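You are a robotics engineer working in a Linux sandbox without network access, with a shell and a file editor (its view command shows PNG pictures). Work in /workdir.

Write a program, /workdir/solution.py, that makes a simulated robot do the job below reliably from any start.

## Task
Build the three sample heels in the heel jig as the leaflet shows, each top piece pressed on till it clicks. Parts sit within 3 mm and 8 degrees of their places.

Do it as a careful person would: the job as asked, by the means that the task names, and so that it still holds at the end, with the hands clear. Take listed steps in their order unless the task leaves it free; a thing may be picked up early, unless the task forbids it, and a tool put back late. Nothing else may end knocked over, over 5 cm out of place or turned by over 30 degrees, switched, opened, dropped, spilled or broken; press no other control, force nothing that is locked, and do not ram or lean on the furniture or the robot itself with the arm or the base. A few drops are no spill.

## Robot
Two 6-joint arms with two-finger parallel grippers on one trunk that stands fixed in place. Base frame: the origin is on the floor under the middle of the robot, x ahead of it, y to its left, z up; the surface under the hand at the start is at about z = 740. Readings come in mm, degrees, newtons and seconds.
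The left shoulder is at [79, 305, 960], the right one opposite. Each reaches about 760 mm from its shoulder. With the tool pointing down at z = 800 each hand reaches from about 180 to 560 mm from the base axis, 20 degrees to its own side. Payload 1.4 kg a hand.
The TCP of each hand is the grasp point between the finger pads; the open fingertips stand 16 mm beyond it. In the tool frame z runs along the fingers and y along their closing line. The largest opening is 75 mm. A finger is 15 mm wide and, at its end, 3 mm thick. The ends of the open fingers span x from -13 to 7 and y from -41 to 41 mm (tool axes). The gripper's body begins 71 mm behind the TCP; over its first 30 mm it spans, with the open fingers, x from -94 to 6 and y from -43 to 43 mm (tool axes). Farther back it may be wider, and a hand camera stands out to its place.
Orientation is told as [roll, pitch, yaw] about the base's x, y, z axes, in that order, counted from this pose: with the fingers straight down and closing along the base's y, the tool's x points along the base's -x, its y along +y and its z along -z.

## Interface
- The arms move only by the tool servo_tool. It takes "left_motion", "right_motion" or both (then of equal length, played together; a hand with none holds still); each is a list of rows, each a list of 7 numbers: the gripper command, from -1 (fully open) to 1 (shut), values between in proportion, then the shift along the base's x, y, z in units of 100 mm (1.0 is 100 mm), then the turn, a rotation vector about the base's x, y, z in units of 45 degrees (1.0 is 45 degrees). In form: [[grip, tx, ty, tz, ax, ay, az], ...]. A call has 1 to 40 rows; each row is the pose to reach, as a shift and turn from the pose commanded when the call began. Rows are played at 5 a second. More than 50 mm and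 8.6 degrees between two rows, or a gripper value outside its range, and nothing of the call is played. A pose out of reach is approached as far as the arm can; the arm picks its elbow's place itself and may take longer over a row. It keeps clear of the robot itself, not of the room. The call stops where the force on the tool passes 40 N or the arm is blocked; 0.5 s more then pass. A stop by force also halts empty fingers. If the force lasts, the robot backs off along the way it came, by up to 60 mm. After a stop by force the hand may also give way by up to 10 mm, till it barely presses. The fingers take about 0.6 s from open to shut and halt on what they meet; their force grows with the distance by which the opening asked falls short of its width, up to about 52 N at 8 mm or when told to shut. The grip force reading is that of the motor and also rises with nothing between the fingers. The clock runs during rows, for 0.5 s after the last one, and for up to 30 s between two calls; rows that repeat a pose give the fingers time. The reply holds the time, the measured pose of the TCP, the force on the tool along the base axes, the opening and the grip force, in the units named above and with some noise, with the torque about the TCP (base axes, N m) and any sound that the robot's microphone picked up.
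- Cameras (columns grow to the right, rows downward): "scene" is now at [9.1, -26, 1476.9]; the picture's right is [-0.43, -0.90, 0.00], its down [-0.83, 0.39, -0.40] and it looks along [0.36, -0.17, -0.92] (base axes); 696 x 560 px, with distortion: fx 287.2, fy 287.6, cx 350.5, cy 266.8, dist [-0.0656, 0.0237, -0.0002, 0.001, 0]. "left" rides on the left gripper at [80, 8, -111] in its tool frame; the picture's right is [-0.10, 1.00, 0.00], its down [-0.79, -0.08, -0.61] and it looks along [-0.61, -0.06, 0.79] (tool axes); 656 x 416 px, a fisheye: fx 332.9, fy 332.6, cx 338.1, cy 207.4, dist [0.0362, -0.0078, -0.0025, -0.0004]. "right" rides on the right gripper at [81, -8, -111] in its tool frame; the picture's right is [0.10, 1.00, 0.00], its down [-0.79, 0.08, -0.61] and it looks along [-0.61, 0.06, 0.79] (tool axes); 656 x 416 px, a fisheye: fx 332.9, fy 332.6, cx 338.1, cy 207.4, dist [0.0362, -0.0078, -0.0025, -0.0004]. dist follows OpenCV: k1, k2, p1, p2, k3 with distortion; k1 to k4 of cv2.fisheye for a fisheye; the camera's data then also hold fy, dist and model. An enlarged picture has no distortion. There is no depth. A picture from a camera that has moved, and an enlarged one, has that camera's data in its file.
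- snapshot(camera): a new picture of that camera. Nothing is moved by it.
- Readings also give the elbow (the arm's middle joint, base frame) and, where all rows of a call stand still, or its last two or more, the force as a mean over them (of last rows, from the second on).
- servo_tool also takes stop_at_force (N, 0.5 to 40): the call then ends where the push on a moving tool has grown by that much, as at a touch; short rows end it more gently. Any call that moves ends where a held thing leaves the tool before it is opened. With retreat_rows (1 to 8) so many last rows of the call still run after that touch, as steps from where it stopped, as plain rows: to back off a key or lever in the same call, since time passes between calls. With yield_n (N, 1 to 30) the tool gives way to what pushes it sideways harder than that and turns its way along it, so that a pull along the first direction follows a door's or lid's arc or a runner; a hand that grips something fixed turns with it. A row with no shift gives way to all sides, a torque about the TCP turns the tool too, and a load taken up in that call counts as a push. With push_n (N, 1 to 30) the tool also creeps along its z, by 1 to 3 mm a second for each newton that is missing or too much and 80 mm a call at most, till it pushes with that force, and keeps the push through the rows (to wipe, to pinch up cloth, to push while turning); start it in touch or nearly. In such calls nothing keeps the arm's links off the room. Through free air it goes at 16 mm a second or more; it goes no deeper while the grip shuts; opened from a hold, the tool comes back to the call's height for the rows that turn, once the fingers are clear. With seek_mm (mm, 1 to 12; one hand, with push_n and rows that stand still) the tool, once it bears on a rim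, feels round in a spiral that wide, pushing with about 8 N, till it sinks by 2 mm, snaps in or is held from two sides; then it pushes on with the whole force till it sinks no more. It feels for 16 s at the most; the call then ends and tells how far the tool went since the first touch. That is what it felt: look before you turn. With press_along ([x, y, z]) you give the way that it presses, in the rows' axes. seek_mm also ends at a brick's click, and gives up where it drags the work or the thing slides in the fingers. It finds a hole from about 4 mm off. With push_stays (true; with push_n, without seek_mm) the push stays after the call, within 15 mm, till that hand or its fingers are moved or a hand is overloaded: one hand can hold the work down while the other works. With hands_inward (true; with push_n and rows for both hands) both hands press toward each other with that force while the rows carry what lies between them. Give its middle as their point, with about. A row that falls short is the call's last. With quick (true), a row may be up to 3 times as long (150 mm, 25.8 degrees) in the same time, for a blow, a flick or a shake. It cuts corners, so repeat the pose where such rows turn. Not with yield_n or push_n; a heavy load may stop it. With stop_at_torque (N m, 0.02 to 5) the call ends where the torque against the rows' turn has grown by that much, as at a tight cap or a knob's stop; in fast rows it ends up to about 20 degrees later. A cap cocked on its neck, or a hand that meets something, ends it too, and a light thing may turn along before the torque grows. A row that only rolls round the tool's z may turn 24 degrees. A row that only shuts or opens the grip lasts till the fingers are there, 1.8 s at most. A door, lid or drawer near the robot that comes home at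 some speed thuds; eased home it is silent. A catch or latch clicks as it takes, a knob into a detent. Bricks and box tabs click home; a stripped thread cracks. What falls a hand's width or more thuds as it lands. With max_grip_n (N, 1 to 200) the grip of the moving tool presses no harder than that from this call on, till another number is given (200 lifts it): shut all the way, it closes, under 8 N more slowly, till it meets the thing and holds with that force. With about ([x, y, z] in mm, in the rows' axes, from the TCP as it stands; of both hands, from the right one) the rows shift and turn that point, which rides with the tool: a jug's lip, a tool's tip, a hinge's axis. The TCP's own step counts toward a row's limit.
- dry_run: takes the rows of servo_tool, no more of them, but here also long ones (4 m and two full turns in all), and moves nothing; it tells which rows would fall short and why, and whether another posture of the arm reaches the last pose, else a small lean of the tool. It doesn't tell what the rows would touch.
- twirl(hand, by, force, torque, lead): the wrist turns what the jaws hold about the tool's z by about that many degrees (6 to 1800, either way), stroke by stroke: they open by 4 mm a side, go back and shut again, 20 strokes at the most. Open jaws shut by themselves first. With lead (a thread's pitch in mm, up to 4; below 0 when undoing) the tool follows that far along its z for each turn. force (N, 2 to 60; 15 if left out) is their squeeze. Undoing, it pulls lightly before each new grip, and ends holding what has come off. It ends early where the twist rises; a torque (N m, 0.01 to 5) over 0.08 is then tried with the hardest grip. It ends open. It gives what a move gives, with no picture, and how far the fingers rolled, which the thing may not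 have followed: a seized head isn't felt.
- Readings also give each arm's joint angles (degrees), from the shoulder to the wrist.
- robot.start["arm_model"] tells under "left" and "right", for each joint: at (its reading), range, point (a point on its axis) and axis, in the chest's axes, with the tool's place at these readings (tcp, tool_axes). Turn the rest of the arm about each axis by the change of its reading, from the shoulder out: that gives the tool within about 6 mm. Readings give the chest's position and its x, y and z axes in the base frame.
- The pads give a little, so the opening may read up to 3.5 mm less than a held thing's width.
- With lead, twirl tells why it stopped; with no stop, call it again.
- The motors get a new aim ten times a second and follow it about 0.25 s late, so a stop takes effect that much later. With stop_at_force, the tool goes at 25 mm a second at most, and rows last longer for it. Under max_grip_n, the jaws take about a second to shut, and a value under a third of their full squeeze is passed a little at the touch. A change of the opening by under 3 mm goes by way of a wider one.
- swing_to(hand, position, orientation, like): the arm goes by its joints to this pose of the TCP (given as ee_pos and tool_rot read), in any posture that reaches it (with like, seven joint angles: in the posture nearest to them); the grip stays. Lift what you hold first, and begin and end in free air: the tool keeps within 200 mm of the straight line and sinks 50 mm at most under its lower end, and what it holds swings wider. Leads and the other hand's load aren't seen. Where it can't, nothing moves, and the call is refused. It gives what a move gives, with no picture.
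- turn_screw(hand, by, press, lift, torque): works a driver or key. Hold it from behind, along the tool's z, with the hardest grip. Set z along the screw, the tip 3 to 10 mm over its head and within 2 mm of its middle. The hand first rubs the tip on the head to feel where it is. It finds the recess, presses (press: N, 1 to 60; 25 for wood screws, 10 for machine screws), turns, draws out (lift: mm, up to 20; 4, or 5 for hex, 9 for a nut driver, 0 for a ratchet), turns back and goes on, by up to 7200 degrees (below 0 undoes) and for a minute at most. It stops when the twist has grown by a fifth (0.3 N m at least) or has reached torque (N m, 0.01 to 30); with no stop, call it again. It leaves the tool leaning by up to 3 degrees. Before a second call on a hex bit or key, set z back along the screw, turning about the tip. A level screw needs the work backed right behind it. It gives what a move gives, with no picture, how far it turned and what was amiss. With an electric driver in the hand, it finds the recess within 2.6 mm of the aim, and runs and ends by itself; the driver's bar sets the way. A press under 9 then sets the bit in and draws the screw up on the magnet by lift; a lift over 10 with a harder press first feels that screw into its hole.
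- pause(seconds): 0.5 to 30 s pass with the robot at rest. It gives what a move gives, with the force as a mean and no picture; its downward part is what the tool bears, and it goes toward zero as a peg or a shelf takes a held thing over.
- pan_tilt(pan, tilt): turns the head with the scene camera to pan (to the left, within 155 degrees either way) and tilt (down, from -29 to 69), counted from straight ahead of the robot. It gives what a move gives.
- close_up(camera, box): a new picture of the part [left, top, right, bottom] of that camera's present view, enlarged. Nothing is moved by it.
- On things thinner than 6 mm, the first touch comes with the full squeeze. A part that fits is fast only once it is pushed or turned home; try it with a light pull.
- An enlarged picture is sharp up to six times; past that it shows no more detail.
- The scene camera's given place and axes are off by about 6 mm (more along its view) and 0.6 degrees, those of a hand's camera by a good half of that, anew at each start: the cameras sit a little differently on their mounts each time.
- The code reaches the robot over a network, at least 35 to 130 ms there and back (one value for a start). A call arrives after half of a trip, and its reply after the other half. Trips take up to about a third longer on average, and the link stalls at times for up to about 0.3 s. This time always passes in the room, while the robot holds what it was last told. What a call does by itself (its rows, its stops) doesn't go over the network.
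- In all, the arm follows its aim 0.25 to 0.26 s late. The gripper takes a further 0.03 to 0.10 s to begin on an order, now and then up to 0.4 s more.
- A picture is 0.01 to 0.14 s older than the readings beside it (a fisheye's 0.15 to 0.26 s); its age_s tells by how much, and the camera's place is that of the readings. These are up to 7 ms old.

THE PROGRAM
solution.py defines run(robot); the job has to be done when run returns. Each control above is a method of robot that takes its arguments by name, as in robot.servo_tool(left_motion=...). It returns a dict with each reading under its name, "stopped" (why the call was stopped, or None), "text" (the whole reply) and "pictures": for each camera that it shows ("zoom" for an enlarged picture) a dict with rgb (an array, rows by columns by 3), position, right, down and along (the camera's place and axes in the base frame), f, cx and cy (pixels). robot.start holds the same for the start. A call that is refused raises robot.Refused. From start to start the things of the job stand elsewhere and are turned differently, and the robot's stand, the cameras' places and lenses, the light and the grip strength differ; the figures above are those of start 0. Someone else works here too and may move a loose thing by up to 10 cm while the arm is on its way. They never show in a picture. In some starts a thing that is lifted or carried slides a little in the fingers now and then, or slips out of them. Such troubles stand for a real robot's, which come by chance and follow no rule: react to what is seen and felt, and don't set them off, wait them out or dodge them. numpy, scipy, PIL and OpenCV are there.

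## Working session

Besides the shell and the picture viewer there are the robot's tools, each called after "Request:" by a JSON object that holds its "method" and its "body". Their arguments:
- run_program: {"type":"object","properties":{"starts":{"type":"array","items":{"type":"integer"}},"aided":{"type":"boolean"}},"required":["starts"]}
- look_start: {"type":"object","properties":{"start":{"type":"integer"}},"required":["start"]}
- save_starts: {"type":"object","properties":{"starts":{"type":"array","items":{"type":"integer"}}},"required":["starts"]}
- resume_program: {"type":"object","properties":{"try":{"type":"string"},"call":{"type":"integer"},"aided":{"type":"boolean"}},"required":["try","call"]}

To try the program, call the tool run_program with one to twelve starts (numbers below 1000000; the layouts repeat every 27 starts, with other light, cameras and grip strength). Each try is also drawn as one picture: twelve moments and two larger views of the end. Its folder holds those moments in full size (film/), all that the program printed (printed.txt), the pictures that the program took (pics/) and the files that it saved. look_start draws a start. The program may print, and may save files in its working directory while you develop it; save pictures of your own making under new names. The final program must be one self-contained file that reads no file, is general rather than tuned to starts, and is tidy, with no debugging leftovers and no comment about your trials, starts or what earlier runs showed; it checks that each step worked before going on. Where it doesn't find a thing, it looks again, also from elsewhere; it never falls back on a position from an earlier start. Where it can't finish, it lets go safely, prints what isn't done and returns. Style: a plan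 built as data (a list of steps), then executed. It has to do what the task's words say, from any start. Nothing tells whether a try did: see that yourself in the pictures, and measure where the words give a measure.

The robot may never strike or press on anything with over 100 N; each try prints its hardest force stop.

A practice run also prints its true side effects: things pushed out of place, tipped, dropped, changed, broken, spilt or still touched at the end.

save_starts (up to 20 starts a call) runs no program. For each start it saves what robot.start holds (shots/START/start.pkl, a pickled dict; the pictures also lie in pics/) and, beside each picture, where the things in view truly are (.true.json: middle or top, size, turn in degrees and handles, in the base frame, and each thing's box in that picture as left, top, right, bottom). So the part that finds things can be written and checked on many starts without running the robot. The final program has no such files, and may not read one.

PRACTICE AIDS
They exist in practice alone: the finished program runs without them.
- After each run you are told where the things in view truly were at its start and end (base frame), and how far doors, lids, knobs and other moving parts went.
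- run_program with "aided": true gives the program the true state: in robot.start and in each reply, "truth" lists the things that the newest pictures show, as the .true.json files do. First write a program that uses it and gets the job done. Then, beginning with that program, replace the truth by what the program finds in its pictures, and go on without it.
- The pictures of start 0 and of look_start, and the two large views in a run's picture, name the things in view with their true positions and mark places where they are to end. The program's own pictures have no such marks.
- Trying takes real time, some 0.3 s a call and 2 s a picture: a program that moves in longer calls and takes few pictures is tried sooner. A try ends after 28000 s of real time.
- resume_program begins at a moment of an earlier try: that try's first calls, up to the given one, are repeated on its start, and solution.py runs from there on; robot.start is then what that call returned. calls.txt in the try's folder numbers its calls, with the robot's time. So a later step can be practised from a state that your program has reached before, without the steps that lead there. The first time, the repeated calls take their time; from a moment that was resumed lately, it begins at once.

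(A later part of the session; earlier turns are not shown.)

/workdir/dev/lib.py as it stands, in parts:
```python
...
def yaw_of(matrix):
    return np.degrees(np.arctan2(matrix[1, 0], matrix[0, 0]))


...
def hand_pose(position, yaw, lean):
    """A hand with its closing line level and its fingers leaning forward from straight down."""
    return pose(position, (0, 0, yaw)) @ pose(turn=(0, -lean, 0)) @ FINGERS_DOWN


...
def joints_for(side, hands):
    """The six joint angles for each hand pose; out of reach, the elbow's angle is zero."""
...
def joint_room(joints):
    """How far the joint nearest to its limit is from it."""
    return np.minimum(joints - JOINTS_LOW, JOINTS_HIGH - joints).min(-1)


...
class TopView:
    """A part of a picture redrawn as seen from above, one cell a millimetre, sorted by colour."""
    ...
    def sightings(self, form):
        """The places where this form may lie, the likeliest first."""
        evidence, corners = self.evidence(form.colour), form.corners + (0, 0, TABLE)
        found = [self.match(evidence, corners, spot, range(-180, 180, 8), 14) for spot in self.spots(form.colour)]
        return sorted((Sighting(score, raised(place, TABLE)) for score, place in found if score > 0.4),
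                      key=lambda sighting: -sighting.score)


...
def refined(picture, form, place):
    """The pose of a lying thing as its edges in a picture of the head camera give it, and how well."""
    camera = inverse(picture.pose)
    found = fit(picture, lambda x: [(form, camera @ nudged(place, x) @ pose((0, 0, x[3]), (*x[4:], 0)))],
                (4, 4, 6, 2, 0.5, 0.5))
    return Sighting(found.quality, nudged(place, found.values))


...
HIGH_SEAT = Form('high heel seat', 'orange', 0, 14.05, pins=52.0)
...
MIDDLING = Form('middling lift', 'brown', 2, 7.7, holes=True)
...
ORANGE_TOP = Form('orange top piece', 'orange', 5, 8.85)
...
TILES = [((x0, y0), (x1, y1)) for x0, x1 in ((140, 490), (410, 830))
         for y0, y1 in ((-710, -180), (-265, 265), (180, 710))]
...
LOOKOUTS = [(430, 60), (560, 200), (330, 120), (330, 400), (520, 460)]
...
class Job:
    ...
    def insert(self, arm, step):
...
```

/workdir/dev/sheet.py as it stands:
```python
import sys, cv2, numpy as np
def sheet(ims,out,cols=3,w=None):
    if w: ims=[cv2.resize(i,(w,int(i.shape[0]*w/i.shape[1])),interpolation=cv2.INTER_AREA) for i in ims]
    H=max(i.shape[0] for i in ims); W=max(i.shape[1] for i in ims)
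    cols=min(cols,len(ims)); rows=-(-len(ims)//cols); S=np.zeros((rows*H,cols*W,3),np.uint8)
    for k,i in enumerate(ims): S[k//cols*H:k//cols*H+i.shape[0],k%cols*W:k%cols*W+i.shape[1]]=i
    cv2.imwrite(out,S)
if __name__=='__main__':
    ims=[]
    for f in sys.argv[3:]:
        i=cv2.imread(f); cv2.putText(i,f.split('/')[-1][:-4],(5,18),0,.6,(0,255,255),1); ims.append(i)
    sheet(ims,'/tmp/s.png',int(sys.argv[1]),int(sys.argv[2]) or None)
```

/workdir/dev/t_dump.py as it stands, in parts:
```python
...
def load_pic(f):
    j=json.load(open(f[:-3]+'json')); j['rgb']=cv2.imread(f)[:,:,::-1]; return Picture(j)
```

```bash
cd /workdir/dev; cat src/40_arm.py src/60_routes.py
```

```text
# ----------------------------------------------------------------------------------------- arms

WIDEST, GENTLE_GRIP, FULL_GRIP = 75.0, 14, 200
POSTURE = ('ee_pos', 'tool_rot', 'joint angles')
SLACK = np.array([0.25, 0.9, 0.4, 0.35, 0.3, 0.43])
FINE_JOINTS = np.eye(6)[:, [1, 3, 4]]
SWING = np.array([0, 0, 0, 0, 1.5, 0])
# The joints' stiffness, in N mm of work for a degree of motion, for each degree of lead.
STIFFNESS = np.array([80, 80, 80, 10, 10, 10]) * 1000 * np.radians(1)**2
# Near its full stretch the elbow is moved slowly, and it is never straightened further than this.
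STRAIGHTEST = 19.0
STILL = np.array([0.03, 0.03, 0.04, 0.08, 0.08, 0.2])
# How far a hand may be from where it is believed to be: x, y, z and three turns.
UNSEEN_DOUBT = np.array([14.0, 14.0, 8.0, 4.0, 4.0, 4.0])
FAR_DOUBT = np.array([14.0, 14.0, 6.0, 2.0, 2.0, 2.0])
TRAVEL_DOUBT = np.array([5.0, 5.0, 3.0, 1.0, 1.0, 1.0])
NUDGE_DOUBT = np.array([2.0, 2.0, 2.0, 0.7, 0.7, 0.7])
# The room that a travelling hand leaves to the leaflet and the bin, and by how much it may be drawn in for that.
BERTH, PULLS = 45.0, np.arange(0, 200, 10)


def line(start, goal, stride, turn_stride=5.0):
    """Poses on the straight way from the start (left out) to the goal."""
    shift, turn = goal[:3, 3] - start[:3, 3], turn_of(goal @ inverse(start))
    count = int(max(1, np.ceil(length(shift) / stride), np.ceil(length(turn) / turn_stride)))
    poses = [pose(turn=turn * n / count) @ start for n in range(1, count + 1)]
    for n, between in enumerate(poses, 1):
        between[:3, 3] = start[:3, 3] + shift * n / count
    return poses


def eased(needs, slope):
    """The least values that meet these needs and change by no more than the slope from one to the next."""
    steps = np.arange(len(needs))
    return (np.array(needs) - slope * np.abs(steps[:, None] - steps)).max(1)


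def hand_balls(side, gap):
    """Balls (x, y, z, radius in the tool frame) that stand for the hand and the wrist."""
    rings = Fingers(gap).rings
    levels = [rings[:, n] + share * (rings[:, n + 1] - rings[:, n])
              for n in range(3) for share in (0, 0.33, 0.67)]
    fingers = np.concatenate(levels).reshape(-1, 3)
    body = [(x, y, z, 12) for x in (-82, -44, -6) for y in (-33, 0, 33) for z in (-80, -105)]
    camera = (80, 8 if side == 'left' else -8, -111, 21)
    return np.vstack([np.c_[fingers, np.zeros(len(fingers))], body, camera,
                      (35, 0, -115, 20), (-44, 0, -135, 33), (-44, 0, -175, 38), (-44, 0, -235, 38)])


class Arm:
    """One arm: it knows its true pose as the camera last told it, and leads its sticky joints."""

    def __init__(self, robot, side):
        self.robot, self.side = robot, side
        self.parked = self.measured = self.clicked = False
        self.read(robot.pause(seconds=0.5))
        self.aim = self.goal = self.reading
        self.lens = Picture(robot.snapshot(camera=side)['pictures'][side])
        self.stated_mount = self.mount = inverse(self.reading) @ self.lens.pose
        self.correction = self.usual = np.zeros(6)
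        self.doubt, self.memory, self.findings = UNSEEN_DOUBT, [], []
        self.opening, self.load, self.grasp = WIDEST, None, None
        self.measure_mount()

    def read(self, reply):
        self.reading = pose(reply[f'{self.side}_ee_pos'])
        self.reading[:3, :3] = Rotation.from_euler('xyz', reply[f'{self.side}_tool_rot'], degrees=True).as_matrix()
        self.reading = self.reading @ FINGERS_DOWN
        self.gap = reply[f'{self.side}_finger_gap']
        self.force = np.array(reply[f'{self.side}_ft_force'])  #dev
        self.reply = reply
        self.listen(reply)

    def listen(self, reply):
        self.clicked |= any(sound in (reply.get('heard') or '') for sound in ('snap', 'click'))

    def twist(self, position, correction):
        """The turn of a correction, which is told about the axes outward, across and up."""
        outward = self.outward(position)
        turn = correction[3] * outward + correction[4] * outward @ lying(0, 0, -90)[:3, :3] + (0, 0, correction[5])
        return Rotation.from_rotvec(turn, degrees=True).as_matrix()

    def outward(self, position):
        return unit((position - ARM_FOOT[self.side]) * (1, 1, 0))

    def true_pose(self, change=0.0):
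        correction, true = self.correction + change, self.reading.copy()
        true[:3, :3] = self.twist(true[:3, 3], correction) @ true[:3, :3]
        true[:3, 3] += correction[:3]
        return true

    def joints_at(self, true, correction):
        """The joint angles that are read when the hand truly is at these poses."""
        hands = np.array(true)
        hands[..., :3, 3] -= correction[:3]
        hands[..., :3, :3] = self.twist(hands[..., :3, 3], -correction) @ hands[..., :3, :3]
        return joints_for(self.side, hands)

    def correct(self, change):
        self.correction, self.doubt = self.correction + change, NUDGE_DOUBT
        self.memory.append((self.true_pose(), self.correction))
        self.findings.append(self.correction)
        self.usual = np.median(self.findings, 0)

    def recall(self, goal):
        """Takes up the correction that was found at poses like this one."""
        if self.memory:
            unlike = np.array([length((goal - hand)[:3, 3]) / 150 + length(turn_of(goal @ inverse(hand))) / 60
                               for hand, _ in self.memory])
            self.correction = np.average([found for _, found in self.memory], 0, (unlike + 0.2)**-4)
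            self.doubt = np.minimum(TRAVEL_DOUBT * (1 + unlike.min()), FAR_DOUBT)

    def forget(self):
        self.memory, self.correction, self.doubt = [], self.usual, np.maximum(self.doubt, FAR_DOUBT)

    def camera(self, change=0.0):
        """Takes the base frame into the hand camera's."""
        return inverse(self.true_pose(change) @ self.mount)

    def load_pose(self):
        return self.true_pose() @ self.load.pose

    def holds(self):
        return self.opening == 0 and self.gap > 15

    def look(self, points=None, margin=15):
        """A picture of the whole view, or an enlarged one of these points of the base frame."""
        if points is None:
            picture = Picture(self.robot.snapshot(camera=self.side)['pictures'][self.side])
        else:
            reply = self.robot.close_up(camera=self.side, box=self.lens.box(moved(self.camera(), points), margin))
            picture = Picture(reply['pictures']['zoom'])
            self.listen(reply)
        self.reading = picture.pose @ inverse(self.stated_mount)
        picture.pose = inverse(self.camera())
        return picture

    def screens(self):
        """What hides things from the hand camera: the fingers and their load."""
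        seen = inverse(self.mount)
        hiding = [(Fingers(self.gap).screen(), seen)]
        return hiding + ([(self.load.form, seen @ self.load.pose)] if self.load else [])

    def measure_mount(self):
        """Finds from the fingers' edges where the camera truly sits on the hand."""
        fingers = Fingers(self.gap)
        picture = self.look(moved(self.true_pose(), fingers.rings[:, :3].reshape(-1, 3)), 25)
        for depth in (0, 4, -4, 8, -8, 12, -12):
            guess = inverse(self.mount) @ pose(depth * self.mount[:3, 2])
            found = fit(picture, lambda x: [(fingers, guess @ pose(x[:3], x[3:]))], (3, 3, 3, 0.35, 0.35, 0.35))
            note('mount', self.side, depth, found.values, found.quality)  #dev
            if found.quality > 0.87:
                self.mount, self.measured = inverse(guess @ pose(found.values[:3], found.values[3:])), True
                return

    def play(self, aims, **options):
        """Sends the commanded pose through these poses."""
        poses = [self.aim]
        for aim in aims:
            poses += line(poses[-1], aim, 48, 8.3)
        grip = 1 - 2 * self.opening / WIDEST
        for first in range(1, len(poses), 40):
            chunk = poses[first:first + 40]
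            rows = [[grip, *((aim - self.aim)[:3, 3] / 100), *(turn_of(aim @ inverse(self.aim)) / 45)] for aim in chunk]
            self.read(self.robot.servo_tool(**{f'{self.side}_motion': np.array(rows).tolist()}, **options))
            self.aim, self.parked = chunk[-1], False
            extra = [l for l in self.reply['text'].splitlines() if not l.startswith(('left_', 'right_', 't:', 'chest', 'head pan')) and 'allow a turn' not in l and 'stops so far' not in l]  #dev
            if extra or self.reply['stopped']: note('  TEXT', extra, repr(self.reply.get('heard')))  #dev
            if self.reply['stopped']:
                self.aim = self.reading
                raise Trouble(f'the {self.side} arm was stopped ({self.reply["stopped"].split(";")[0]})')
            if 'out of reach' in self.reply['text']:
                self.settle()
                raise Trouble(f'the {self.side} arm fell short of a pose')

    def settle(self):
        """Makes the commanded pose the measured one again."""
        self.aim, now = self.reading, {name: self.reply[f'{self.side}_{name}'] for name in POSTURE}
        with suppress(self.robot.Refused):
            self.read(self.robot.swing_to(hand=self.side, position=now['ee_pos'], orientation=now['tool_rot'],
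                                          like=now['joint angles']))

    def drive(self, path, touching=False):
        """Takes the joints through these angles; each is led by what its friction takes."""
        first = joints = joints_for(self.side, self.reading)
        heading, aims = np.zeros(6), []
        for wanted in path:
            going = np.abs(wanted - joints) > STILL
            heading = np.where(going, np.sign(wanted - joints), heading)
            joints = np.where(going, wanted, joints)
            aims.append(hand_at(self.side, np.clip(joints + heading * SLACK, JOINTS_LOW, JOINTS_HIGH)))
        self.play(aims + aims[-1:])
        surprise = np.abs(heading) * (joints - joints_for(self.side, self.reading))
        note('  move', (self.reading - hand_at(self.side, path[-1]))[:3, 3], turn_of(self.reading @ inverse(hand_at(self.side, path[-1]))), 'F', self.force, 'sur', surprise, 'dq', joints - first)  #dev
        if not touching:
            trust = np.where(np.abs(joints - first) > 1.5, 0.5, 0.15)
            self.aim = hand_at(self.side, joints_for(self.side, self.aim) - trust * np.clip(surprise, -1.5, 1.5))

    def follow(self, path):
        """Goes through these true poses; where the arm is too short for one, it stays nearer to the shoulder."""
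        route = [joints_for(self.side, self.reading)]
        for true in path:
            nearer = np.repeat(true[None], 70, 0)
            nearer[:, :3, 3] -= np.outer(range(70), self.outward(true[:3, 3]))
            options = self.joints_at(nearer, self.correction)
            short = (options[:, 2] > STRAIGHTEST).argmax()
            steps = np.abs(options[short] - route[-1])[:3].max() / np.clip(options[short, 2] / 10, 2, 5.2)
            route += list(np.linspace(route[-1], options[short], 2 + int(steps))[1:])
        room = joint_room(np.array(route[1:]))
        if room.min() < 0 or short: note('  LIMIT', room.min(), 'short', short, route[1 + room.argmin()], room.argmin(), len(room))  #dev
        if short > 10 or room[-1] < -1 or room.min() < -8:
            raise Trouble(f'the {self.side} arm does not reach so far')
        self.drive(route[1:])

    def move(self, *goals):
        self.goal = goals[-1]
        self.follow([hand for start, goal in zip((self.true_pose(), *goals), goals) for hand in line(start, goal, 12)])

    def travel(self, goal, bench):
        """Goes to a far pose, clear of all that is on the bench; if out of reach that way, by way of home."""
        self.goal = goal
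        self.recall(goal)
        try:
            self.follow(self.way(goal, bench))
        except Trouble:
            if self.reply['stopped']:
                raise
            for stop in (hand_pose(ARM_FOOT[self.side] + (300, 0, -30), 0, 0), goal):
                self.follow(self.way(stop, bench))

    def way(self, goal, bench):
        """Straight up, across by the joints, and straight down; drawn in as far as the fixtures call for."""
        balls = hand_balls(self.side, WIDEST)
        if self.load:
            balls = np.vstack([balls, np.pad(moved(self.load.pose, self.load.form.outline), ((0, 0), (0, 1)))])
        centres, radii = balls[:, :3], balls[:, 3]

        def shortfall(hand):
            points = moved(hand, centres)
            return max(0.0, (bench.floor(points, radii) + radii - points[:, 2]).max())

        def overreach(hand):
            points = moved(hand, centres) - PULLS[:, None, None] * self.outward(hand[:3, 3])
            return PULLS[np.minimum((bench.from_fixtures(points) - radii).min(1), BERTH).argmax()]

        start = self.true_pose()
        first, last = (raised(hand, shortfall(hand)) for hand in (start, goal))
        ends = joints_for(self.side, np.array([first, last]))
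        count = int(max(np.abs(ends[1] - ends[0]).max() / 5, length((goal - start)[:3, 3]) / 30)) + 2
        path = [hand_at(self.side, joints) for joints in np.linspace(*ends, count)]
        for hand in path:
            hand[0, 3] = min(hand[0, 3], max(start[0, 3], goal[0, 3], 520))
        pulls = eased([overreach(hand) for hand in path], 15)
        path = [pose(-pull * self.outward(hand[:3, 3])) @ hand for hand, pull in zip(path, pulls)]
        path = line(path[0], first, 25)[::-1] + path + line(path[-1], last, 25)
        path = [raised(hand, lift) for hand, lift in zip(path, eased([shortfall(hand) for hand in path], 12))]
        return line(start, path[0], 15) + path + line(path[-1], goal, 15)

    def rates(self, joints, point):
        """How far this point of the hand moves for a degree of each joint."""
        places = [moved(hand_at(self.side, joints + step), point) for step in 0.01 * np.eye(6)]
        return 100 * (np.array(places) - moved(hand_at(self.side, joints), point)).T

    def lower(self, point, target, run_up=0.0, touching=False):
        """Brings a point of the hand straight down to the target, turning three joints only.

        The joints stick and slip in short moves, so with a run-up each of the three starts afresh
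        from the same side, and the others stand still.
        """
        joints, start = joints_for(self.side, self.reading), moved(self.true_pose(), point)
        offset = moved(self.reading, point) - start
        top = max(start[2], target[2] + run_up)
        stops = [(*start[:2], top)] + [(*target[:2], top)] * 3 if run_up else []
        heights = np.linspace(top, target[2], 2 + int((top - target[2]) / 3.5))[1:]
        path = []
        for stop in stops + [(*target[:2], height) for height in heights]:
            for _ in range(3):
                miss = stop + offset - moved(hand_at(self.side, joints), point)
                joints = joints + FINE_JOINTS @ np.linalg.solve(self.rates(joints, point) @ FINE_JOINTS, miss)
            path.append(joints - SWING * (run_up > 0 and len(path) in (1, 2)))
        self.drive(path, touching)

    def leading(self, joints, point, force):
        """The pose to command so that this point of the hand bears straight down with this force."""
        lead = -force * self.rates(joints, point)[2] / STIFFNESS
        return hand_at(self.side, np.clip(joints + lead + np.clip(3 * lead, -SLACK, SLACK), JOINTS_LOW, JOINTS_HIGH))

    def press(self, point, force):
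        aim = self.leading(joints_for(self.side, self.reading), point, force)
        ends = joints_for(self.side, np.array([self.aim, aim]))
        before = self.reading  #dev
        self.play([hand_at(self.side, joints) for joints in np.linspace(*ends, 4)[[1, 2, 3, 3]]])
        note('  press', force, moved(self.reading, point) - moved(before, point), turn_of(self.reading @ inverse(before)), 'F', self.force)  #dev

    def wipe(self, point, force, shift):
        """Draws a point of the hand along by this shift, while it bears down with this force."""
        path = line(self.reading, pose(shift) @ self.reading, 4)
        self.press(point, force)
        self.play([self.leading(joints_for(self.side, hand), point, force) for hand in path + path[-1:]])
        note('  wipe', force, (self.reading - path[-1])[:3, 3], 'F', self.force)  #dev
        self.press(point, 0)

    def grip(self, opening, force=FULL_GRIP):
        self.opening = min(opening, WIDEST)
        self.play([self.aim] * 3, max_grip_n=force)
        note('  grip', opening, force, self.gap, self.reply[self.side + '_grip_force'])  #dev
# --------------------------------------------------------------------------------------- routes

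Grasp = namedtuple('Grasp', 'pose width opening cost')
Route = namedtuple('Route', 'cost side grasp spot hooked', defaults=(None, False))
LEANS = (-25, -12, 0, 10, 18, 25, 30, 35, 40, 45, 48)
HOOK_LEANS = (35, 45, 50, 55, 60)
# The hand's yaw against the part's, and the risk of that grasp. Between 24 and 90 the part is squeezed out.
TURNS = {side * turn: risk for side in (1, -1)
         for turn, risk in ((0, 0), (12, 8), (24, 20), (90, 1), (102, 9), (114, 22), (156, 28), (168, 10))} | {180: 0}
SPOTS = np.array([(x, y, TABLE) for x in range(280, 600, 30) for y in range(-555, 560, 30)])
SPOT_YAWS = np.arange(-180, 180, 15)
PAD, TIP = np.array([-1.0, 0.0, 13.0]), np.array([-1.0, 0.0, 16.0])
# Two hand poses are much the same if their entries differ by less than this.
ALIKE = np.array([[0.1, 0.1, 0.1, 50], [0.1, 0.1, 0.1, 50], [0.1, 0.1, 0.1, 130], [1, 1, 1, 1]])
REGRASP_COST, DETOUR_COST, FAILURE_COST, AWKWARD, RISKY, BLOCKED = 25.0, 90.0, 45.0, 24.0, 110.0, 1e4


@cache
def grasp_for(form, turn, lean):
    """The hand's pose in the part's frame. A seat is held high enough to clear its pocket's rim."""
    frame = lying(form.hub - 4, 0, turn)
    rim = moved(inverse(frame), np.vstack([form.rim.points, form.outline]))
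    between = rim[np.abs(rim[:, 0]) < 8, 1]
    hand = hand_pose((0, 0, 0), 0, lean)
    lowest = moved(hand, Fingers(0).rings[0, 0])[:, 2].min()
    hand[:3, 3] = -moved(hand, PAD)[0], (between.max() + between.min()) / 2, (8.4 if form.pins else 1.3) - lowest
    width = np.ptp(between)
    cost = TURNS[turn] * max(1, lean / 20) + 0.15 * abs(lean - 10) + 0.6 * max(lean - 33, -lean, 0) + max(width - 60, 0)
    return Grasp(frame @ hand, width, min(width + 16, WIDEST), cost)


def hook_for(form, turn, lean, spin):
    """The pose of a shut hand, lying on its side, with its tip behind the part, or on a seat before its pins."""
    frame, hand = lying(0, 0, turn), hand_pose((0, 0, 0), 0, lean) @ lying(0, 0, spin)
    ahead = moved(inverse(frame), form.outline)[:, 0]
    tip = (ahead.min() + 8, 0, form.height + 2) if form.pins else (ahead.max() + 9, 0, 5)
    hand[:3, 3] = tip - moved(hand, TIP)
    return Grasp(frame @ hand, 0.0, 2.0, 0.3 * lean)


def cheapest(routes):
    return min(filter(None, routes), key=lambda route: route.cost, default=None)


class Router:
    """Chooses the arm and the grasp for a part, and a spot to put it down on if it needs a new grasp."""

    def __init__(self, bench, arms):
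        self.bench, self.arms, self.failures = bench, arms, {side: [] for side in SIDES}

    def strain(self, side, hands):
        """What it costs the arm to reach each of these poses, and to hover over it."""
        arm = self.arms[side]
        room = np.minimum(*(joint_room(arm.joints_at(raised(hands, lift), arm.usual)) for lift in (0, 45)))
        failures = sum((np.abs(hands - failed) < ALIKE).all((-1, -2)) for failed in self.failures[side])
        return np.where(room > 4, 0.025 * np.maximum(32 - room, 0)**2 + 4 * np.maximum(11 - room, 0), BLOCKED) \
            + FAILURE_COST * failures

    def crowding(self, side, hands, opening, things):
        """What it costs to stand with the open hand so near to other things."""
        balls = hand_balls(side, opening)
        points = np.swapaxes(hands[..., :3, :3] @ balls[:, :3].T, -1, -2) + hands[..., None, :3, 3]
        room = self.bench.clearance(points, balls[:, 3], things)
        return np.where(room > 1, 0.3 * np.maximum(12 - room, 0)**2, BLOCKED)

    def holds(self, form, place, turns, things):
        """The arms and grasps that can hold the form at this place, as routes."""
        routes = []
        for side, turn, lean in product(SIDES, turns, LEANS):
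            grasp = grasp_for(form, turn, lean)
            cost = grasp.cost + self.strain(side, place @ grasp.pose)
            if cost < BLOCKED:
                cost += self.crowding(side, place @ grasp.pose, grasp.opening, things)
                routes += [Route(cost, side, grasp)] if cost < BLOCKED else []
        return sorted(routes, key=lambda route: route.cost)

    def finishes(self, form, pocket, *gone):
        """The arms and grasps that can set the form into its pocket, once these loose parts are gone."""
        things = [part for part in self.bench.loose if part not in gone] + self.bench.built(but=pocket)
        return self.holds(form, self.bench.jig @ self.bench.place_for(pocket), (0,), things)

    def free_places(self, things):
        """The poses in which a part may be put down, and what each costs for the lack of room round it."""
        room = self.bench.clearance(SPOTS[:, None], np.zeros(1), things)
        free = (room > 52) & (self.bench.lookup(self.bench.bare, SPOTS) > 70) & ~self.bench.behind_jig(SPOTS)
        places = np.array([lying(x, y, yaw, z) for x, y, z in SPOTS[free] for yaw in SPOT_YAWS])
        return places, np.repeat(0.03 * np.maximum(85 - room[free], 0)**2, len(SPOT_YAWS))

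    def detour(self, starts, finishes, things):
        """The cheapest of these starts, with a spot from which one of the finishes can take the part."""
        places, tightness = self.free_places(things)
        if not starts or not len(places):
            return None
        midway = DETOUR_COST + 0.1 * length(places[:, :2, 3] - (360, 0))
        legs = [np.array([route.cost + self.strain(route.side, places @ route.grasp.pose) for route in routes])
                .reshape(-1, len(places)) for routes in (starts, finishes)]

        def totals():
            return tightness + legs[0].min(0) + np.vstack([legs[1], midway]).min(0)

        chosen = np.argsort(totals())[:400]
        for costs, route in zip([*legs[0], *legs[1]], starts + finishes):
            open_to = chosen[costs[chosen] < BLOCKED]
            costs[open_to] += self.crowding(route.side, places[open_to] @ route.grasp.pose, route.grasp.opening, things)
        best = chosen[totals()[chosen].argmin()]
        route = starts[legs[0][:, best].argmin()]._replace(cost=totals()[best] + REGRASP_COST, spot=places[best])
        return route if route.cost < BLOCKED else None

    def hooks(self, part, things):
        """The ways to draw a far part nearer with a fingertip, as routes."""
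        routes = []
        for side, skew, lean, spin, way in product(SIDES, range(-36, 37, 12), HOOK_LEANS, (90, -90), (55, 30)):
            outward = part.pose[:2, 3] - ARM_FOOT[side][:2]
            yaw = np.degrees(np.arctan2(outward[1], outward[0])) + skew
            grasp = hook_for(part.form, yaw - yaw_of(part.pose), lean, spin)
            places = np.array([pose(-share * way * lying(0, 0, yaw)[:3, 0]) @ part.pose for share in (0, 0.5, 1)])
            cost = grasp.cost + 0.2 * abs(skew) + 15 * (way < 50) + self.strain(side, places @ grasp.pose).max()
            swept = np.vstack([moved(place, part.form.outline) for place in places[1:]])
            if length(outward) > 590 and cost < BLOCKED and self.bench.clearance(swept, np.zeros(1), things) > 5:
                cost += self.crowding(side, raised(places @ grasp.pose, -2), grasp.opening, things).max()
                routes += [Route(cost, side, grasp, places[-1], True)] if cost < BLOCKED else []
        return routes

    def route(self, part, pocket, direct=True, without=None):
        """The next move for this part on its way to the pocket, or None."""
        things = self.bench.around(part, without)
        starts = self.holds(part.form, part.pose, TURNS, things)
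        finishes = self.finishes(part.form, pocket, part, without)
        if direct and not finishes:
            return None
        if not starts or starts[0].cost > AWKWARD:
            hook = cheapest(self.hooks(part, things))
            if hook and (not starts or hook.cost < starts[0].cost + 15):
                return hook._replace(cost=hook.cost + 2 * REGRASP_COST)
        best = cheapest(start._replace(cost=start.cost + finish.cost - start.grasp.cost)
                        for start, finish in product(starts, finishes)
                        if direct and start.side == finish.side and start.grasp is finish.grasp)
        if best and best.cost < REGRASP_COST + 10:
            return best
        things += [] if direct else [part, *self.bench.finished()]
        return cheapest([best, self.detour(starts[:12], finishes, things)])

    def next_move(self, parts, pocket, direct=True):
        """The best move for one of these parts, else for a part that is in its way: the part and its route."""
        moves = [(part, self.route(part, pocket, direct)) for part in parts]
        moves = [move for move in moves if move[1]]
        if min((route.cost for _, route in moves), default=BLOCKED) > RISKY:
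            ends = np.array([self.bench.jig @ self.bench.place_for(pocket)] + [part.pose for part in parts])[:, :2, 3]
            near = [other for other in self.bench.loose if length(ends - other.pose[:2, 3]).min() < 180]
            for part, other in product(parts, near):
                freed = other is not part and self.route(part, pocket, direct, without=other)
                aside = freed and freed.cost < RISKY and self.route(other, pocket_of(other.form), direct=False)
                if aside:
                    moves.append((other, aside._replace(cost=aside.cost + freed.cost)))
        return min(moves, key=lambda move: move[1].cost, default=(None, None))

    def shut_in(self):
        """The loose parts that will be hidden, or much harder to take, once the heels stand in the jig."""
        def least_cost(part, things):
            return min([route.cost for route in self.holds(part.form, part.pose, TURNS, things)], default=BLOCKED)

        jig = [Part(JIG, self.bench.jig)]
        return [part for part in self.bench.loose if self.bench.behind_jig(part.pose[:3, 3])
                or least_cost(part, jig + self.bench.finished()) > least_cost(part, jig) + 22]
```

```bash
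cd /workdir; sed -n 112,200p runs/033_start22/calls.txt | cut -c1-200; ls runs/033_start22/pics | grep png | tail -80 | tr '\n' ' '
```

```text
112 237.3 s close_up
113 237.4 s close_up
114 237.4 s close_up
115 237.5 s close_up
116 237.6 s close_up
117 246.0 s pan_tilt
118 247.0 s pause
119 247.1 s snapshot
120 247.1 s close_up
121 247.2 s close_up
122 247.3 s close_up
123 247.3 s close_up
124 247.4 s close_up
125 247.5 s close_up
126 250.8 s pan_tilt
127 251.8 s pause
128 251.9 s snapshot
129 251.9 s close_up
130 252.0 s close_up
131 252.1 s close_up
132 252.2 s close_up
133 252.2 s close_up
134 252.3 s close_up
135 261.0 s servo_tool
136 261.1 s snapshot
137 265.2 s servo_tool
138 269.8 s servo_tool
139 271.0 s pan_tilt
140 272.1 s pause
141 272.1 s snapshot
142 272.2 s close_up
143 272.3 s close_up
144 272.3 s close_up
145 272.4 s close_up
146 272.5 s close_up
147 272.6 s close_up
148 281.3 s pan_tilt
149 282.3 s pause
150 282.4 s snapshot
151 282.4 s close_up
152 282.5 s close_up
153 282.6 s close_up
154 282.7 s close_up
155 282.8 s close_up
156 282.9 s close_up
157 286.4 s pan_tilt
158 287.5 s pause
159 287.5 s snapshot
160 287.6 s close_up
161 287.7 s close_up
162 287.7 s close_up
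163 287.8 s close_up
164 287.9 s close_up
165 288.0 s close_up
166 296.3 s servo_tool
167 296.3 s snapshot
168 300.2 s servo_tool
169 304.8 s servo_tool
170 306.0 s pan_tilt
171 307.1 s pause
172 307.1 s snapshot
173 307.2 s close_up
174 307.3 s close_up
175 307.3 s close_up
176 307.4 s close_up
177 307.5 s close_up
178 307.5 s close_up
179 317.3 s pan_tilt
180 318.4 s pause
181 318.4 s snapshot
182 318.5 s close_up
183 318.6 s close_up
184 318.6 s close_up
185 318.7 s close_up
186 318.8 s close_up
187 318.8 s close_up
188 322.4 s pan_tilt
189 323.4 s pause
190 323.5 s snapshot
191 323.6 s close_up
192 323.6 s close_up
193 323.7 s close_up
194 323.8 s close_up
195 323.8 s close_up
196 323.9 s close_up
197 332.3 s servo_tool
198 332.4 s snapshot
199 336.5 s servo_tool
200 341.1 s servo_tool
142_zoom.png 143_zoom.png 144_zoom.png 145_zoom.png 146_zoom.png 147_zoom.png 150_scene.png 151_zoom.png 152_zoom.png 153_zoom.png 154_zoom.png 155_zoom.png 156_zoom.png 158_left.png 164_scene.png 165_zoom.png 166_zoom.png 167_zoom.png 168_zoom.png 169_zoom.png 170_zoom.png 173_scene.png 174_zoom.png 175_zoom.png 176_zoom.png 177_zoom.png 178_zoom.png 179_zoom.png 182_scene.png 183_zoom.png 184_zoom.png 185_zoom.png 186_zoom.png 187_zoom.png 188_zoom.png 190_left.png 196_scene.png 197_zoom.png 198_zoom.png 199_zoom.png 200_zoom.png 201_zoom.png 202_zoom.png 205_scene.png 206_zoom.png 207_zoom.png 208_zoom.png 209_zoom.png 210_zoom.png 211_zoom.png 214_scene.png 215_zoom.png 216_zoom.png 217_zoom.png 218_zoom.png 219_zoom.png 220_zoom.png 222_left.png 228_scene.png 229_zoom.png 230_zoom.png 231_zoom.png 232_zoom.png 233_zoom.png 234_zoom.png 237_scene.png 238_zoom.png 239_zoom.png 240_zoom.png 241_zoom.png 242_zoom.png 243_zoom.png 246_scene.png 247_zoom.png 248_zoom.png 249_zoom.png 250_zoom.png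 251_zoom.png 252_zoom.png 254_left.png 
```

```bash
cd /workdir; sed -n 85,112p runs/033_start22/calls.txt | cut -c1-200; P=runs/033_start22/pics; python3 dev/sheet.py 2 800 $P/135_zoom.png $P/138_zoom.png $P/147_zoom.png $P/156_zoom.png
```

```text
85 188.5 s close_up
86 190.5 s servo_tool
87 192.7 s servo_tool
88 193.9 s servo_tool
89 199.9 s servo_tool
90 199.9 s close_up
91 202.3 s servo_tool
92 202.4 s close_up
93 206.2 s servo_tool
94 206.3 s close_up
95 208.5 s servo_tool
96 209.9 s servo_tool
97 211.7 s servo_tool
98 211.7 s close_up
99 218.2 s servo_tool
100 218.3 s close_up
101 220.9 s servo_tool
102 220.9 s close_up
103 223.4 s servo_tool
104 225.8 s servo_tool
105 226.9 s servo_tool
106 230.0 s servo_tool
107 235.0 s servo_tool
108 236.1 s pan_tilt
109 237.1 s pause
110 237.2 s snapshot
111 237.2 s close_up
112 237.3 s close_up
```

View /tmp/s.png

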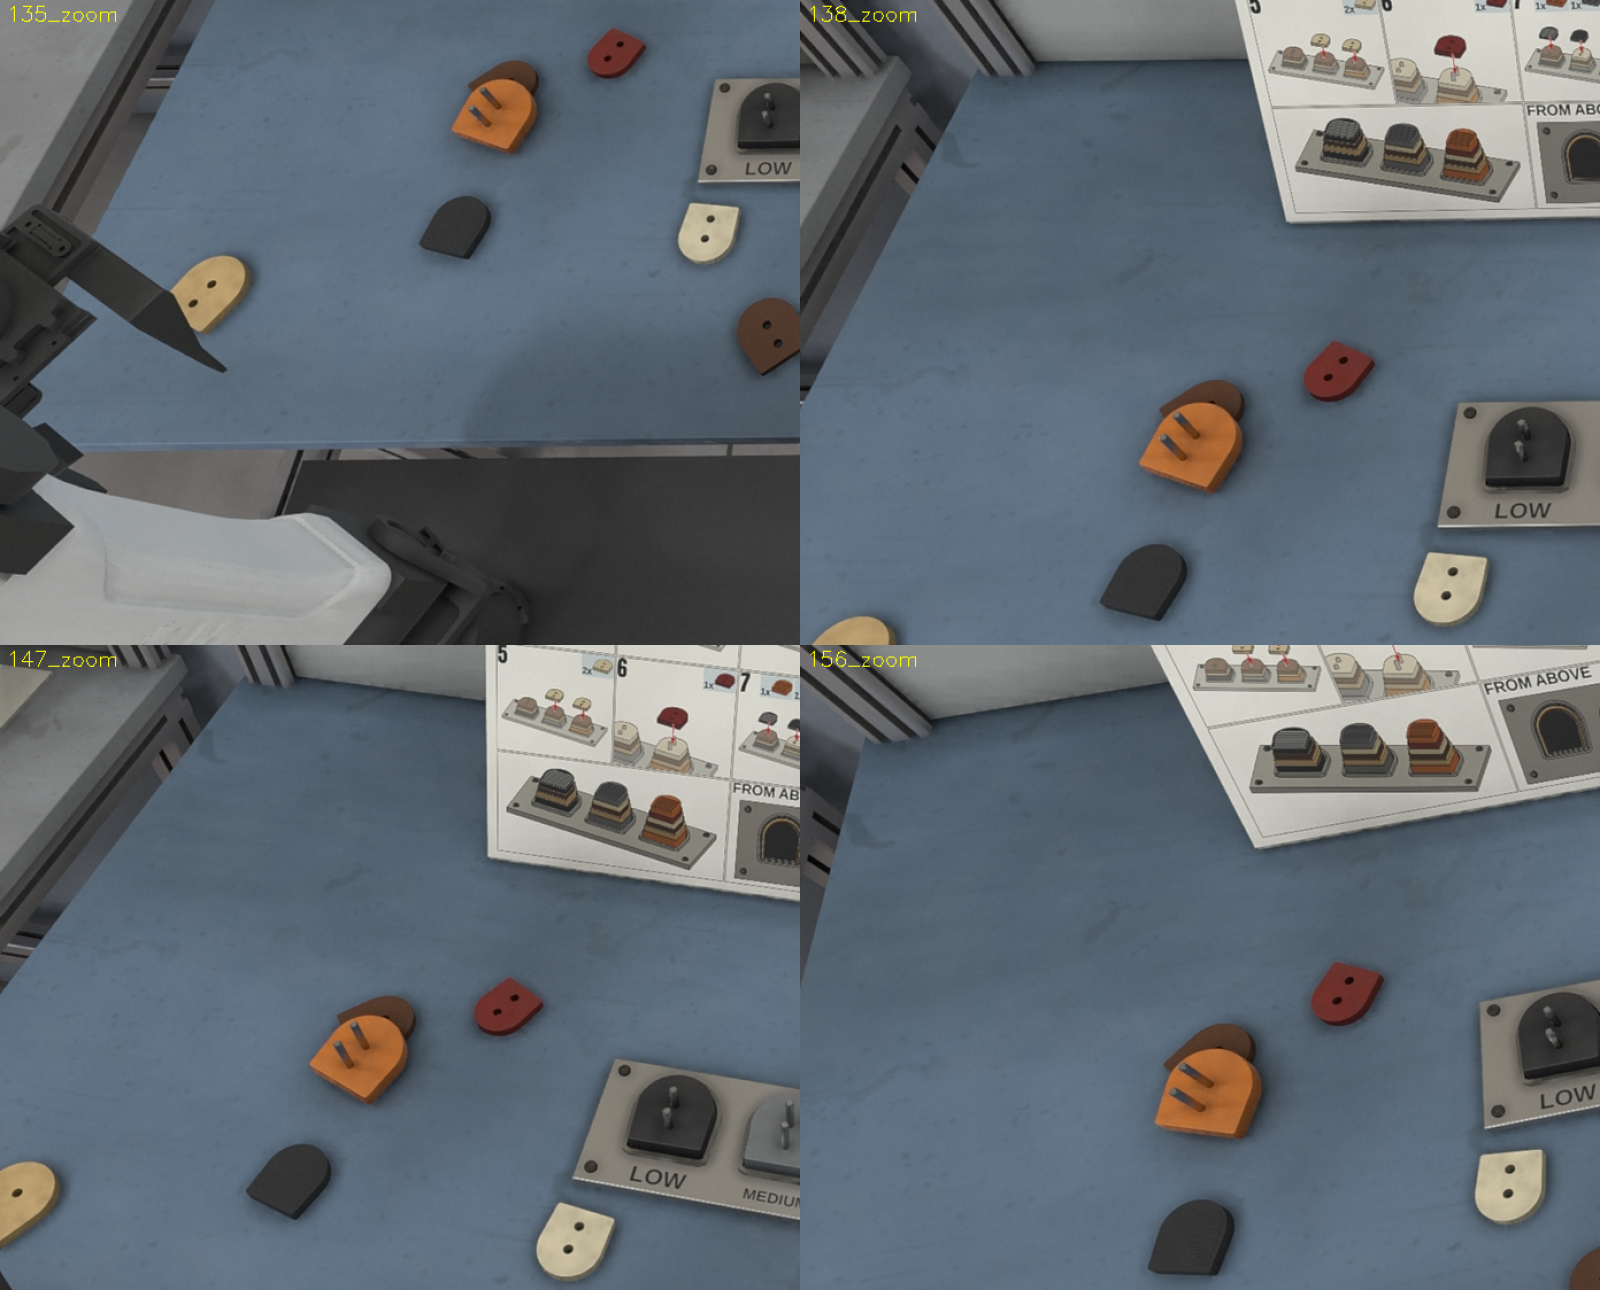

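```bash
cd /workdir; grep -H -i "left the tool\|not in the fingers\|held too low" runs/*/printed.txt | cut -c1-170; cat dev/t_survey.py; cat dev/t_dump.py; cat dev/build.py; cat dev/ed.py
```

```text
runs/011_start3/printed.txt:the medium heel seat is not in the fingers as it should be
runs/018_start3/printed.txt:Trouble: the orange top piece is held too low.
runs/019_start0/printed.txt:Trouble: the low heel seat is held too low.
runs/019_start12/printed.txt:Trouble: the medium heel seat is held too low.
runs/019_start4/printed.txt:Trouble: the high heel seat is held too low.
runs/019_start4/printed.txt:Trouble: the high heel seat is held too low.
runs/019_start4/printed.txt:Trouble: the large lift is held too low.
runs/019_start5/printed.txt:Trouble: the right arm was stopped (stopped in row 9 (right hand): the held thing left the tool; the commanded pose is now the measured one).
runs/019_start5/printed.txt:Trouble: the high heel seat is held too low.
runs/025_start5/printed.txt:Trouble: the grey top piece is held too low.
runs/027_start15/printed.txt:Trouble: the medium heel seat is held too low.
runs/027_start16/printed.txt:Trouble: the middling lift is held too low.
runs/028_start15/printed.txt:Trouble: the medium heel seat is held too low.
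runs/028_start31/printed.txt:Trouble: the right arm was stopped (stopped in row 10 (right hand): the held thing left the tool).
runs/032_start56/printed.txt:Trouble: the left arm was stopped (stopped in row 12 (left hand): the held thing left the tool).
runs/033_start22/printed.txt:Trouble: the left arm was stopped (stopped in row 13 (left hand): the held thing left the tool).
import sys; from lib import *; import json,glob; from sheet import sheet
DEV['dir']='/tmp/f'; os.makedirs('/tmp/f',exist_ok=True)
def truth(s):
    T={}
    for c in('scene','left','right'):
        for t in json.load(open(f'../shots/{s}/pics/000_{c}.true.json'))['things']: T[tuple(t['centre'])]=t
    out=[]
    for t in T.values():
        n=t['name']
        if n=='top piece': n={45:'black',42:'grey',38:'orange'}[int(t['size'][0])]+' top piece'
        f=next((p.form for p in BUILDING if p.form.name==n),None)
        if f: out.append((f,lying(*t['centre'][:2],t['yaw']+90,TABLE)@pose((f.back-(f.back+f.hub+f.radius)/2,0,0))))
    return out
if __name__=='__main__':
  for d in sys.argv[1:]:
    s=int(d.split('start')[1].strip('/')); L=pickle.load(open(d+'/log.pkl','rb')); T=truth(s); t0=time.time()
    areas=[((x0,y0),(x1,y1)) for x0,x1 in((150,480),(420,830)) for y0,y1 in((-700,-190),(-260,260),(190,700))]
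    ims=[]
    for z,(lo,hi) in zip(L['zooms'],areas):
        p=Picture(z); v=TopView(p,np.array(lo)-30,np.array(hi)+30)
        pal=np.array([[120,80,40],[0,120,255],[90,170,220],[20,50,100],[200,240,255],[0,0,200],[140,140,140],[10,10,10],[255,0,255]],np.uint8); ims.append(pal[v.colours][::-1,::-1].copy())
        for f in dict.fromkeys(p.form for p in PLAN):
            for sc,P in v.sightings(f):
                q,P2=refined(p,f,P); tf,tp=min(T,key=lambda t:length(t[1][:2,3]-P2[:2,3]))
                print('%-17s %.2f q%.2f'%(f.name,sc,q),'OK ' if tf is f and length(tp[:2,3]-P2[:2,3])<25 else 'xx ',(P2-tp)[:2,3],round(yaw_of(P2@inverse(tp)),1),round(yaw_of(P@inverse(tp)),1))
    print(time.time()-t0); sheet(ims[::-1],'/tmp/s.png',3)
import sys,glob,json
from lib import *
DEV['draw']=False; DEV['dir']='/tmp/f'; os.makedirs('/tmp/f',exist_ok=True)
FORMS={s.form.name:s.form for s in BUILDING}
def entries(d):
    zs=sorted(glob.glob(d+'/pics/*_zoom.png'),key=lambda f:int(os.path.basename(f).split('_')[0])); f=open(d+'/dump.pkl','rb')
    while True:
        try: e=pickle.load(f)
        except EOFError: return
        yield (zs[e[0]-1],*e[1:])
def load_pic(f):
    j=json.load(open(f[:-3]+'json')); j['rgb']=cv2.imread(f)[:,:,::-1]; return Picture(j)
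import sys, glob, re, os
os.chdir(os.path.dirname(os.path.abspath(__file__)))
def build(final=False, extra=None, upto='99'):
    out=[]
    for f in sorted(glob.glob('src/*.py')):
        if os.path.basename(f)[:2]>upto: continue
        t=open(f).read()
        if final:
            t=re.sub(r'(?ms)^ *#dev\{.*?#dev\}\n','',t)
            t=''.join(l for l in t.splitlines(True) if not l.rstrip().endswith('#dev'))
        out.append(t.strip('\n')+'\n')
    if extra: out.append(open(extra).read())
    return re.sub(r'\n{4,}','\n\n\n','\n\n'.join(out))
if __name__=='__main__':
    a=sys.argv[1:]
    t=build(final='final' in a, extra=next((x for x in a if x.endswith('.py')),None))
    open('lib.py','w').write(build())
    if 'lib' not in a: open('../solution.py','w').write(t)
    compile(t,'solution.py','exec'); print(len(t.splitlines()),'lines')
def sub(f,*pairs):
    f='/workdir/dev/src/'+f; t=open(f).read()
    for a,b in zip(pairs[::2],pairs[1::2]):
        assert t.count(a)>=1,(f,a); t=t.replace(a,b)
    open(f,'w').write(t)
def between(f,a,b,new):
    f='/workdir/dev/src/'+f; t=open(f).read(); i=t.index(a); j=t.index(b,i) if b else len(t)
    open(f,'w').write(t[:i]+new+t[j:])
```

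```bash
cd /workdir/dev; cat t_leaf.py; python3 t_leaf.py 033
```

```text
import glob,cv2,numpy as np,os,sys
ims=[]
for d in sorted(sum((glob.glob('../runs/%s_start*'%p) for p in sys.argv[1:]),[])):
    fs=sorted(glob.glob(d+'/film/*')); 
    b=cv2.imread(fs[-1]); A=[cv2.imread(f) for f in fs[1:4]]
    df=np.min([cv2.absdiff(cv2.GaussianBlur(a,(0,0),1),cv2.GaussianBlur(b,(0,0),1)).max(2) for a in A],0)
    im=b//2+20; im[df>22]=(0,0,255); h,w=df.shape; im=cv2.resize(im[h//16:h*9//16,w//7:w*13//14],(300,156)); cv2.putText(im,d[8:],(3,14),0,.5,(0,255,255),1); ims.append(im)
while len(ims)%5: ims.append(0*ims[0])
cv2.imwrite('/tmp/s.png',np.vstack([np.hstack(ims[i:i+5]) for i in range(0,len(ims),5)]))
```

View /tmp/s.png

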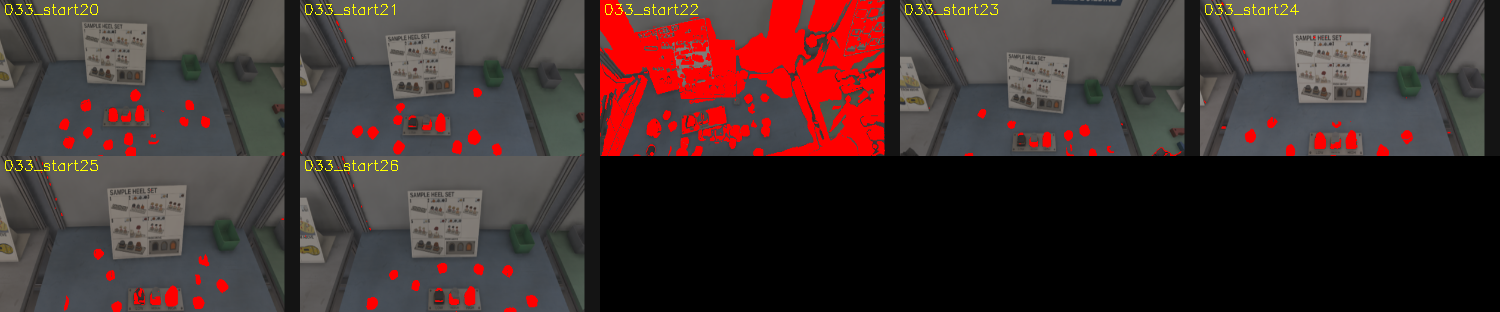

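```bash
cd /workdir/dev; for d in 019_start5 028_start31 032_start56; do echo $d; grep -n -B9 "left the tool" ../runs/$d/notes.txt | grep -E "STEP|TEXT|DOWN|grip" | cut -c1-220 | head -6; done
cat > t_stray.py <<'E'
from t_dump import *
d='../runs/033_start22/pics/'
for first in (133,142,151):
    for k,(lo,hi) in enumerate(TILES):
        if k not in (2,5): continue
        p=load_pic(d+'%03d_zoom.png'%(first+k)); v=TopView(p,np.subtract(lo,30),np.add(hi,30))
        for f in (HIGH_SEAT,ORANGE_TOP,MIDDLING):
            for sc,P in v.sightings(f):
                q,P2=refined(p,f,P); print(first+k,f.name,'%.2f q%.2f'%(sc,q),P2[:2,3],round(yaw_of(P2)))
E
python3 t_stray.py
python3 - <<'E'
import sys; sys.path.insert(0,'/workdir/dev')
from lib import *
for x,y in LOOKOUTS:
    for z in (900,):
        for lean in (0,15,30):
            print((x,y),z,lean,joint_room(joints_for('left',hand_pose((x,y,z),np.degrees(np.arctan2(y-300,x)),lean))).round(1), joints_for('left',hand_pose((x,y,z),np.degrees(np.arctan2(y-300,x)),lean)))
E
```

```text
019_start5
101-[28] == STEP seat HIGH high heel seat right -90.00 35.00 [ 647.89 -315.96] [ 430. -405.] 30.95 t 142.30
107-[30]   grip 0 58.80 57.80
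108:[30]   TEXT ['stopped in row 9 (right hand): the held thing left the tool; the commanded pose is now the measured one'] None
028_start31
108-[24]  DOWN [ 1.1  -0.03  0.8 ]
109-[24]   grip 0 14 59.10 12.80
110-[24]   grip 0 200 58.70 56.40
111:[24]   TEXT ['stopped in row 10 (right hand): the held thing left the tool; the commanded pose is now the measured one'] None
032_start56
55-[15] == STEP  seat LOW low heel seat left 0.00 10.00 [401.05 376.3 ] False 1.85 t 94.50
61-[17]  DOWN [ 2.72 -0.52 -0.06]
62-[17]   grip 0 14 55.00 14.10
63-[17]   grip 0 200 54.70 54.90
64:[17]   TEXT ['stopped in row 12 (left hand): the held thing left the tool; the commanded pose is now the measured one'] None
135 high heel seat 0.70 q0.69 [479.77 453.86] -17
135 orange top piece 0.51 q0.45 [473.34 441.38] -174
135 middling lift 0.73 q1.00 [277.96 178.29] 36
138 high heel seat 0.71 q0.60 [479.35 453.28] -16
138 orange top piece 0.51 q0.51 [472.73 439.58] 171
138 middling lift 0.45 q0.47 [518.66 454.62] -121
144 high heel seat 0.70 q0.77 [480.62 453.53] -17
144 orange top piece 0.51 q0.47 [475.43 440.12] -173
144 middling lift 0.84 q1.00 [278.11 177.73] 36
147 high heel seat 0.71 q0.68 [480.44 453.45] -16
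147 orange top piece 0.52 q0.51 [473.12 440.99] -176
147 middling lift 0.45 q0.47 [519.57 454.44] -121
153 high heel seat 0.71 q0.64 [479.84 454.78] -16
153 orange top piece 0.51 q0.45 [472.86 440.69] 173
153 middling lift 0.58 q1.00 [278.16 178.99] 36
156 high heel seat 0.71 q0.66 [476.31 450.75] -20
156 orange top piece 0.52 q0.45 [466.47 440.3 ] 178
156 middling lift 0.45 q0.50 [518.69 455.63] -120
(430, 60) 900 0 5.9 [-32.62  54.18  29.96  95.87   0.    -3.46]
(430, 60) 900 15 34.2 [-32.97  34.97  62.51  67.55   0.98  -3.68]
(430, 60) 900 30 59.0 [-33.4   21.87  85.4   42.8    2.12  -3.67]
(560, 200) 900 0 -16.0 [-11.22  71.34   0.   108.66   0.    -1.09]
(560, 200) 900 15 8.2 [-11.31  56.87  24.19  83.95   0.31  -1.15]
(560, 200) 900 30 46.3 [-11.42  37.03  62.25  50.73   0.65  -1.13]
(330, 120) 900 0 26.1 [-33.08  23.19  81.12  75.68   0.    -4.47]
(330, 120) 900 15 44.4 [-33.7    9.73  97.97  57.36   1.32  -4.92]
(330, 120) 900 30 45.7 [-34.51  -2.47 114.25  38.35   2.94  -5.11]
(330, 400) 900 0 28.9 [19.86 15.55 91.52 72.93  0.    3.01]
(330, 400) 900 15 45.3 [ 20.33   2.   106.58  56.45  -0.9    3.35]
(330, 400) 900 30 38.4 [ 20.97 -10.89 121.58  39.38  -2.05   3.56]
(520, 460) 900 0 -16.0 [ 19.01  70.57   0.   109.43   0.     1.9 ]
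(520, 460) 900 15 25.0 [19.18 47.69 41.   76.32 -0.54  2.01]
(520, 460) 900 30 54.2 [19.39 31.72 70.75 47.55 -1.14  1.98]
```

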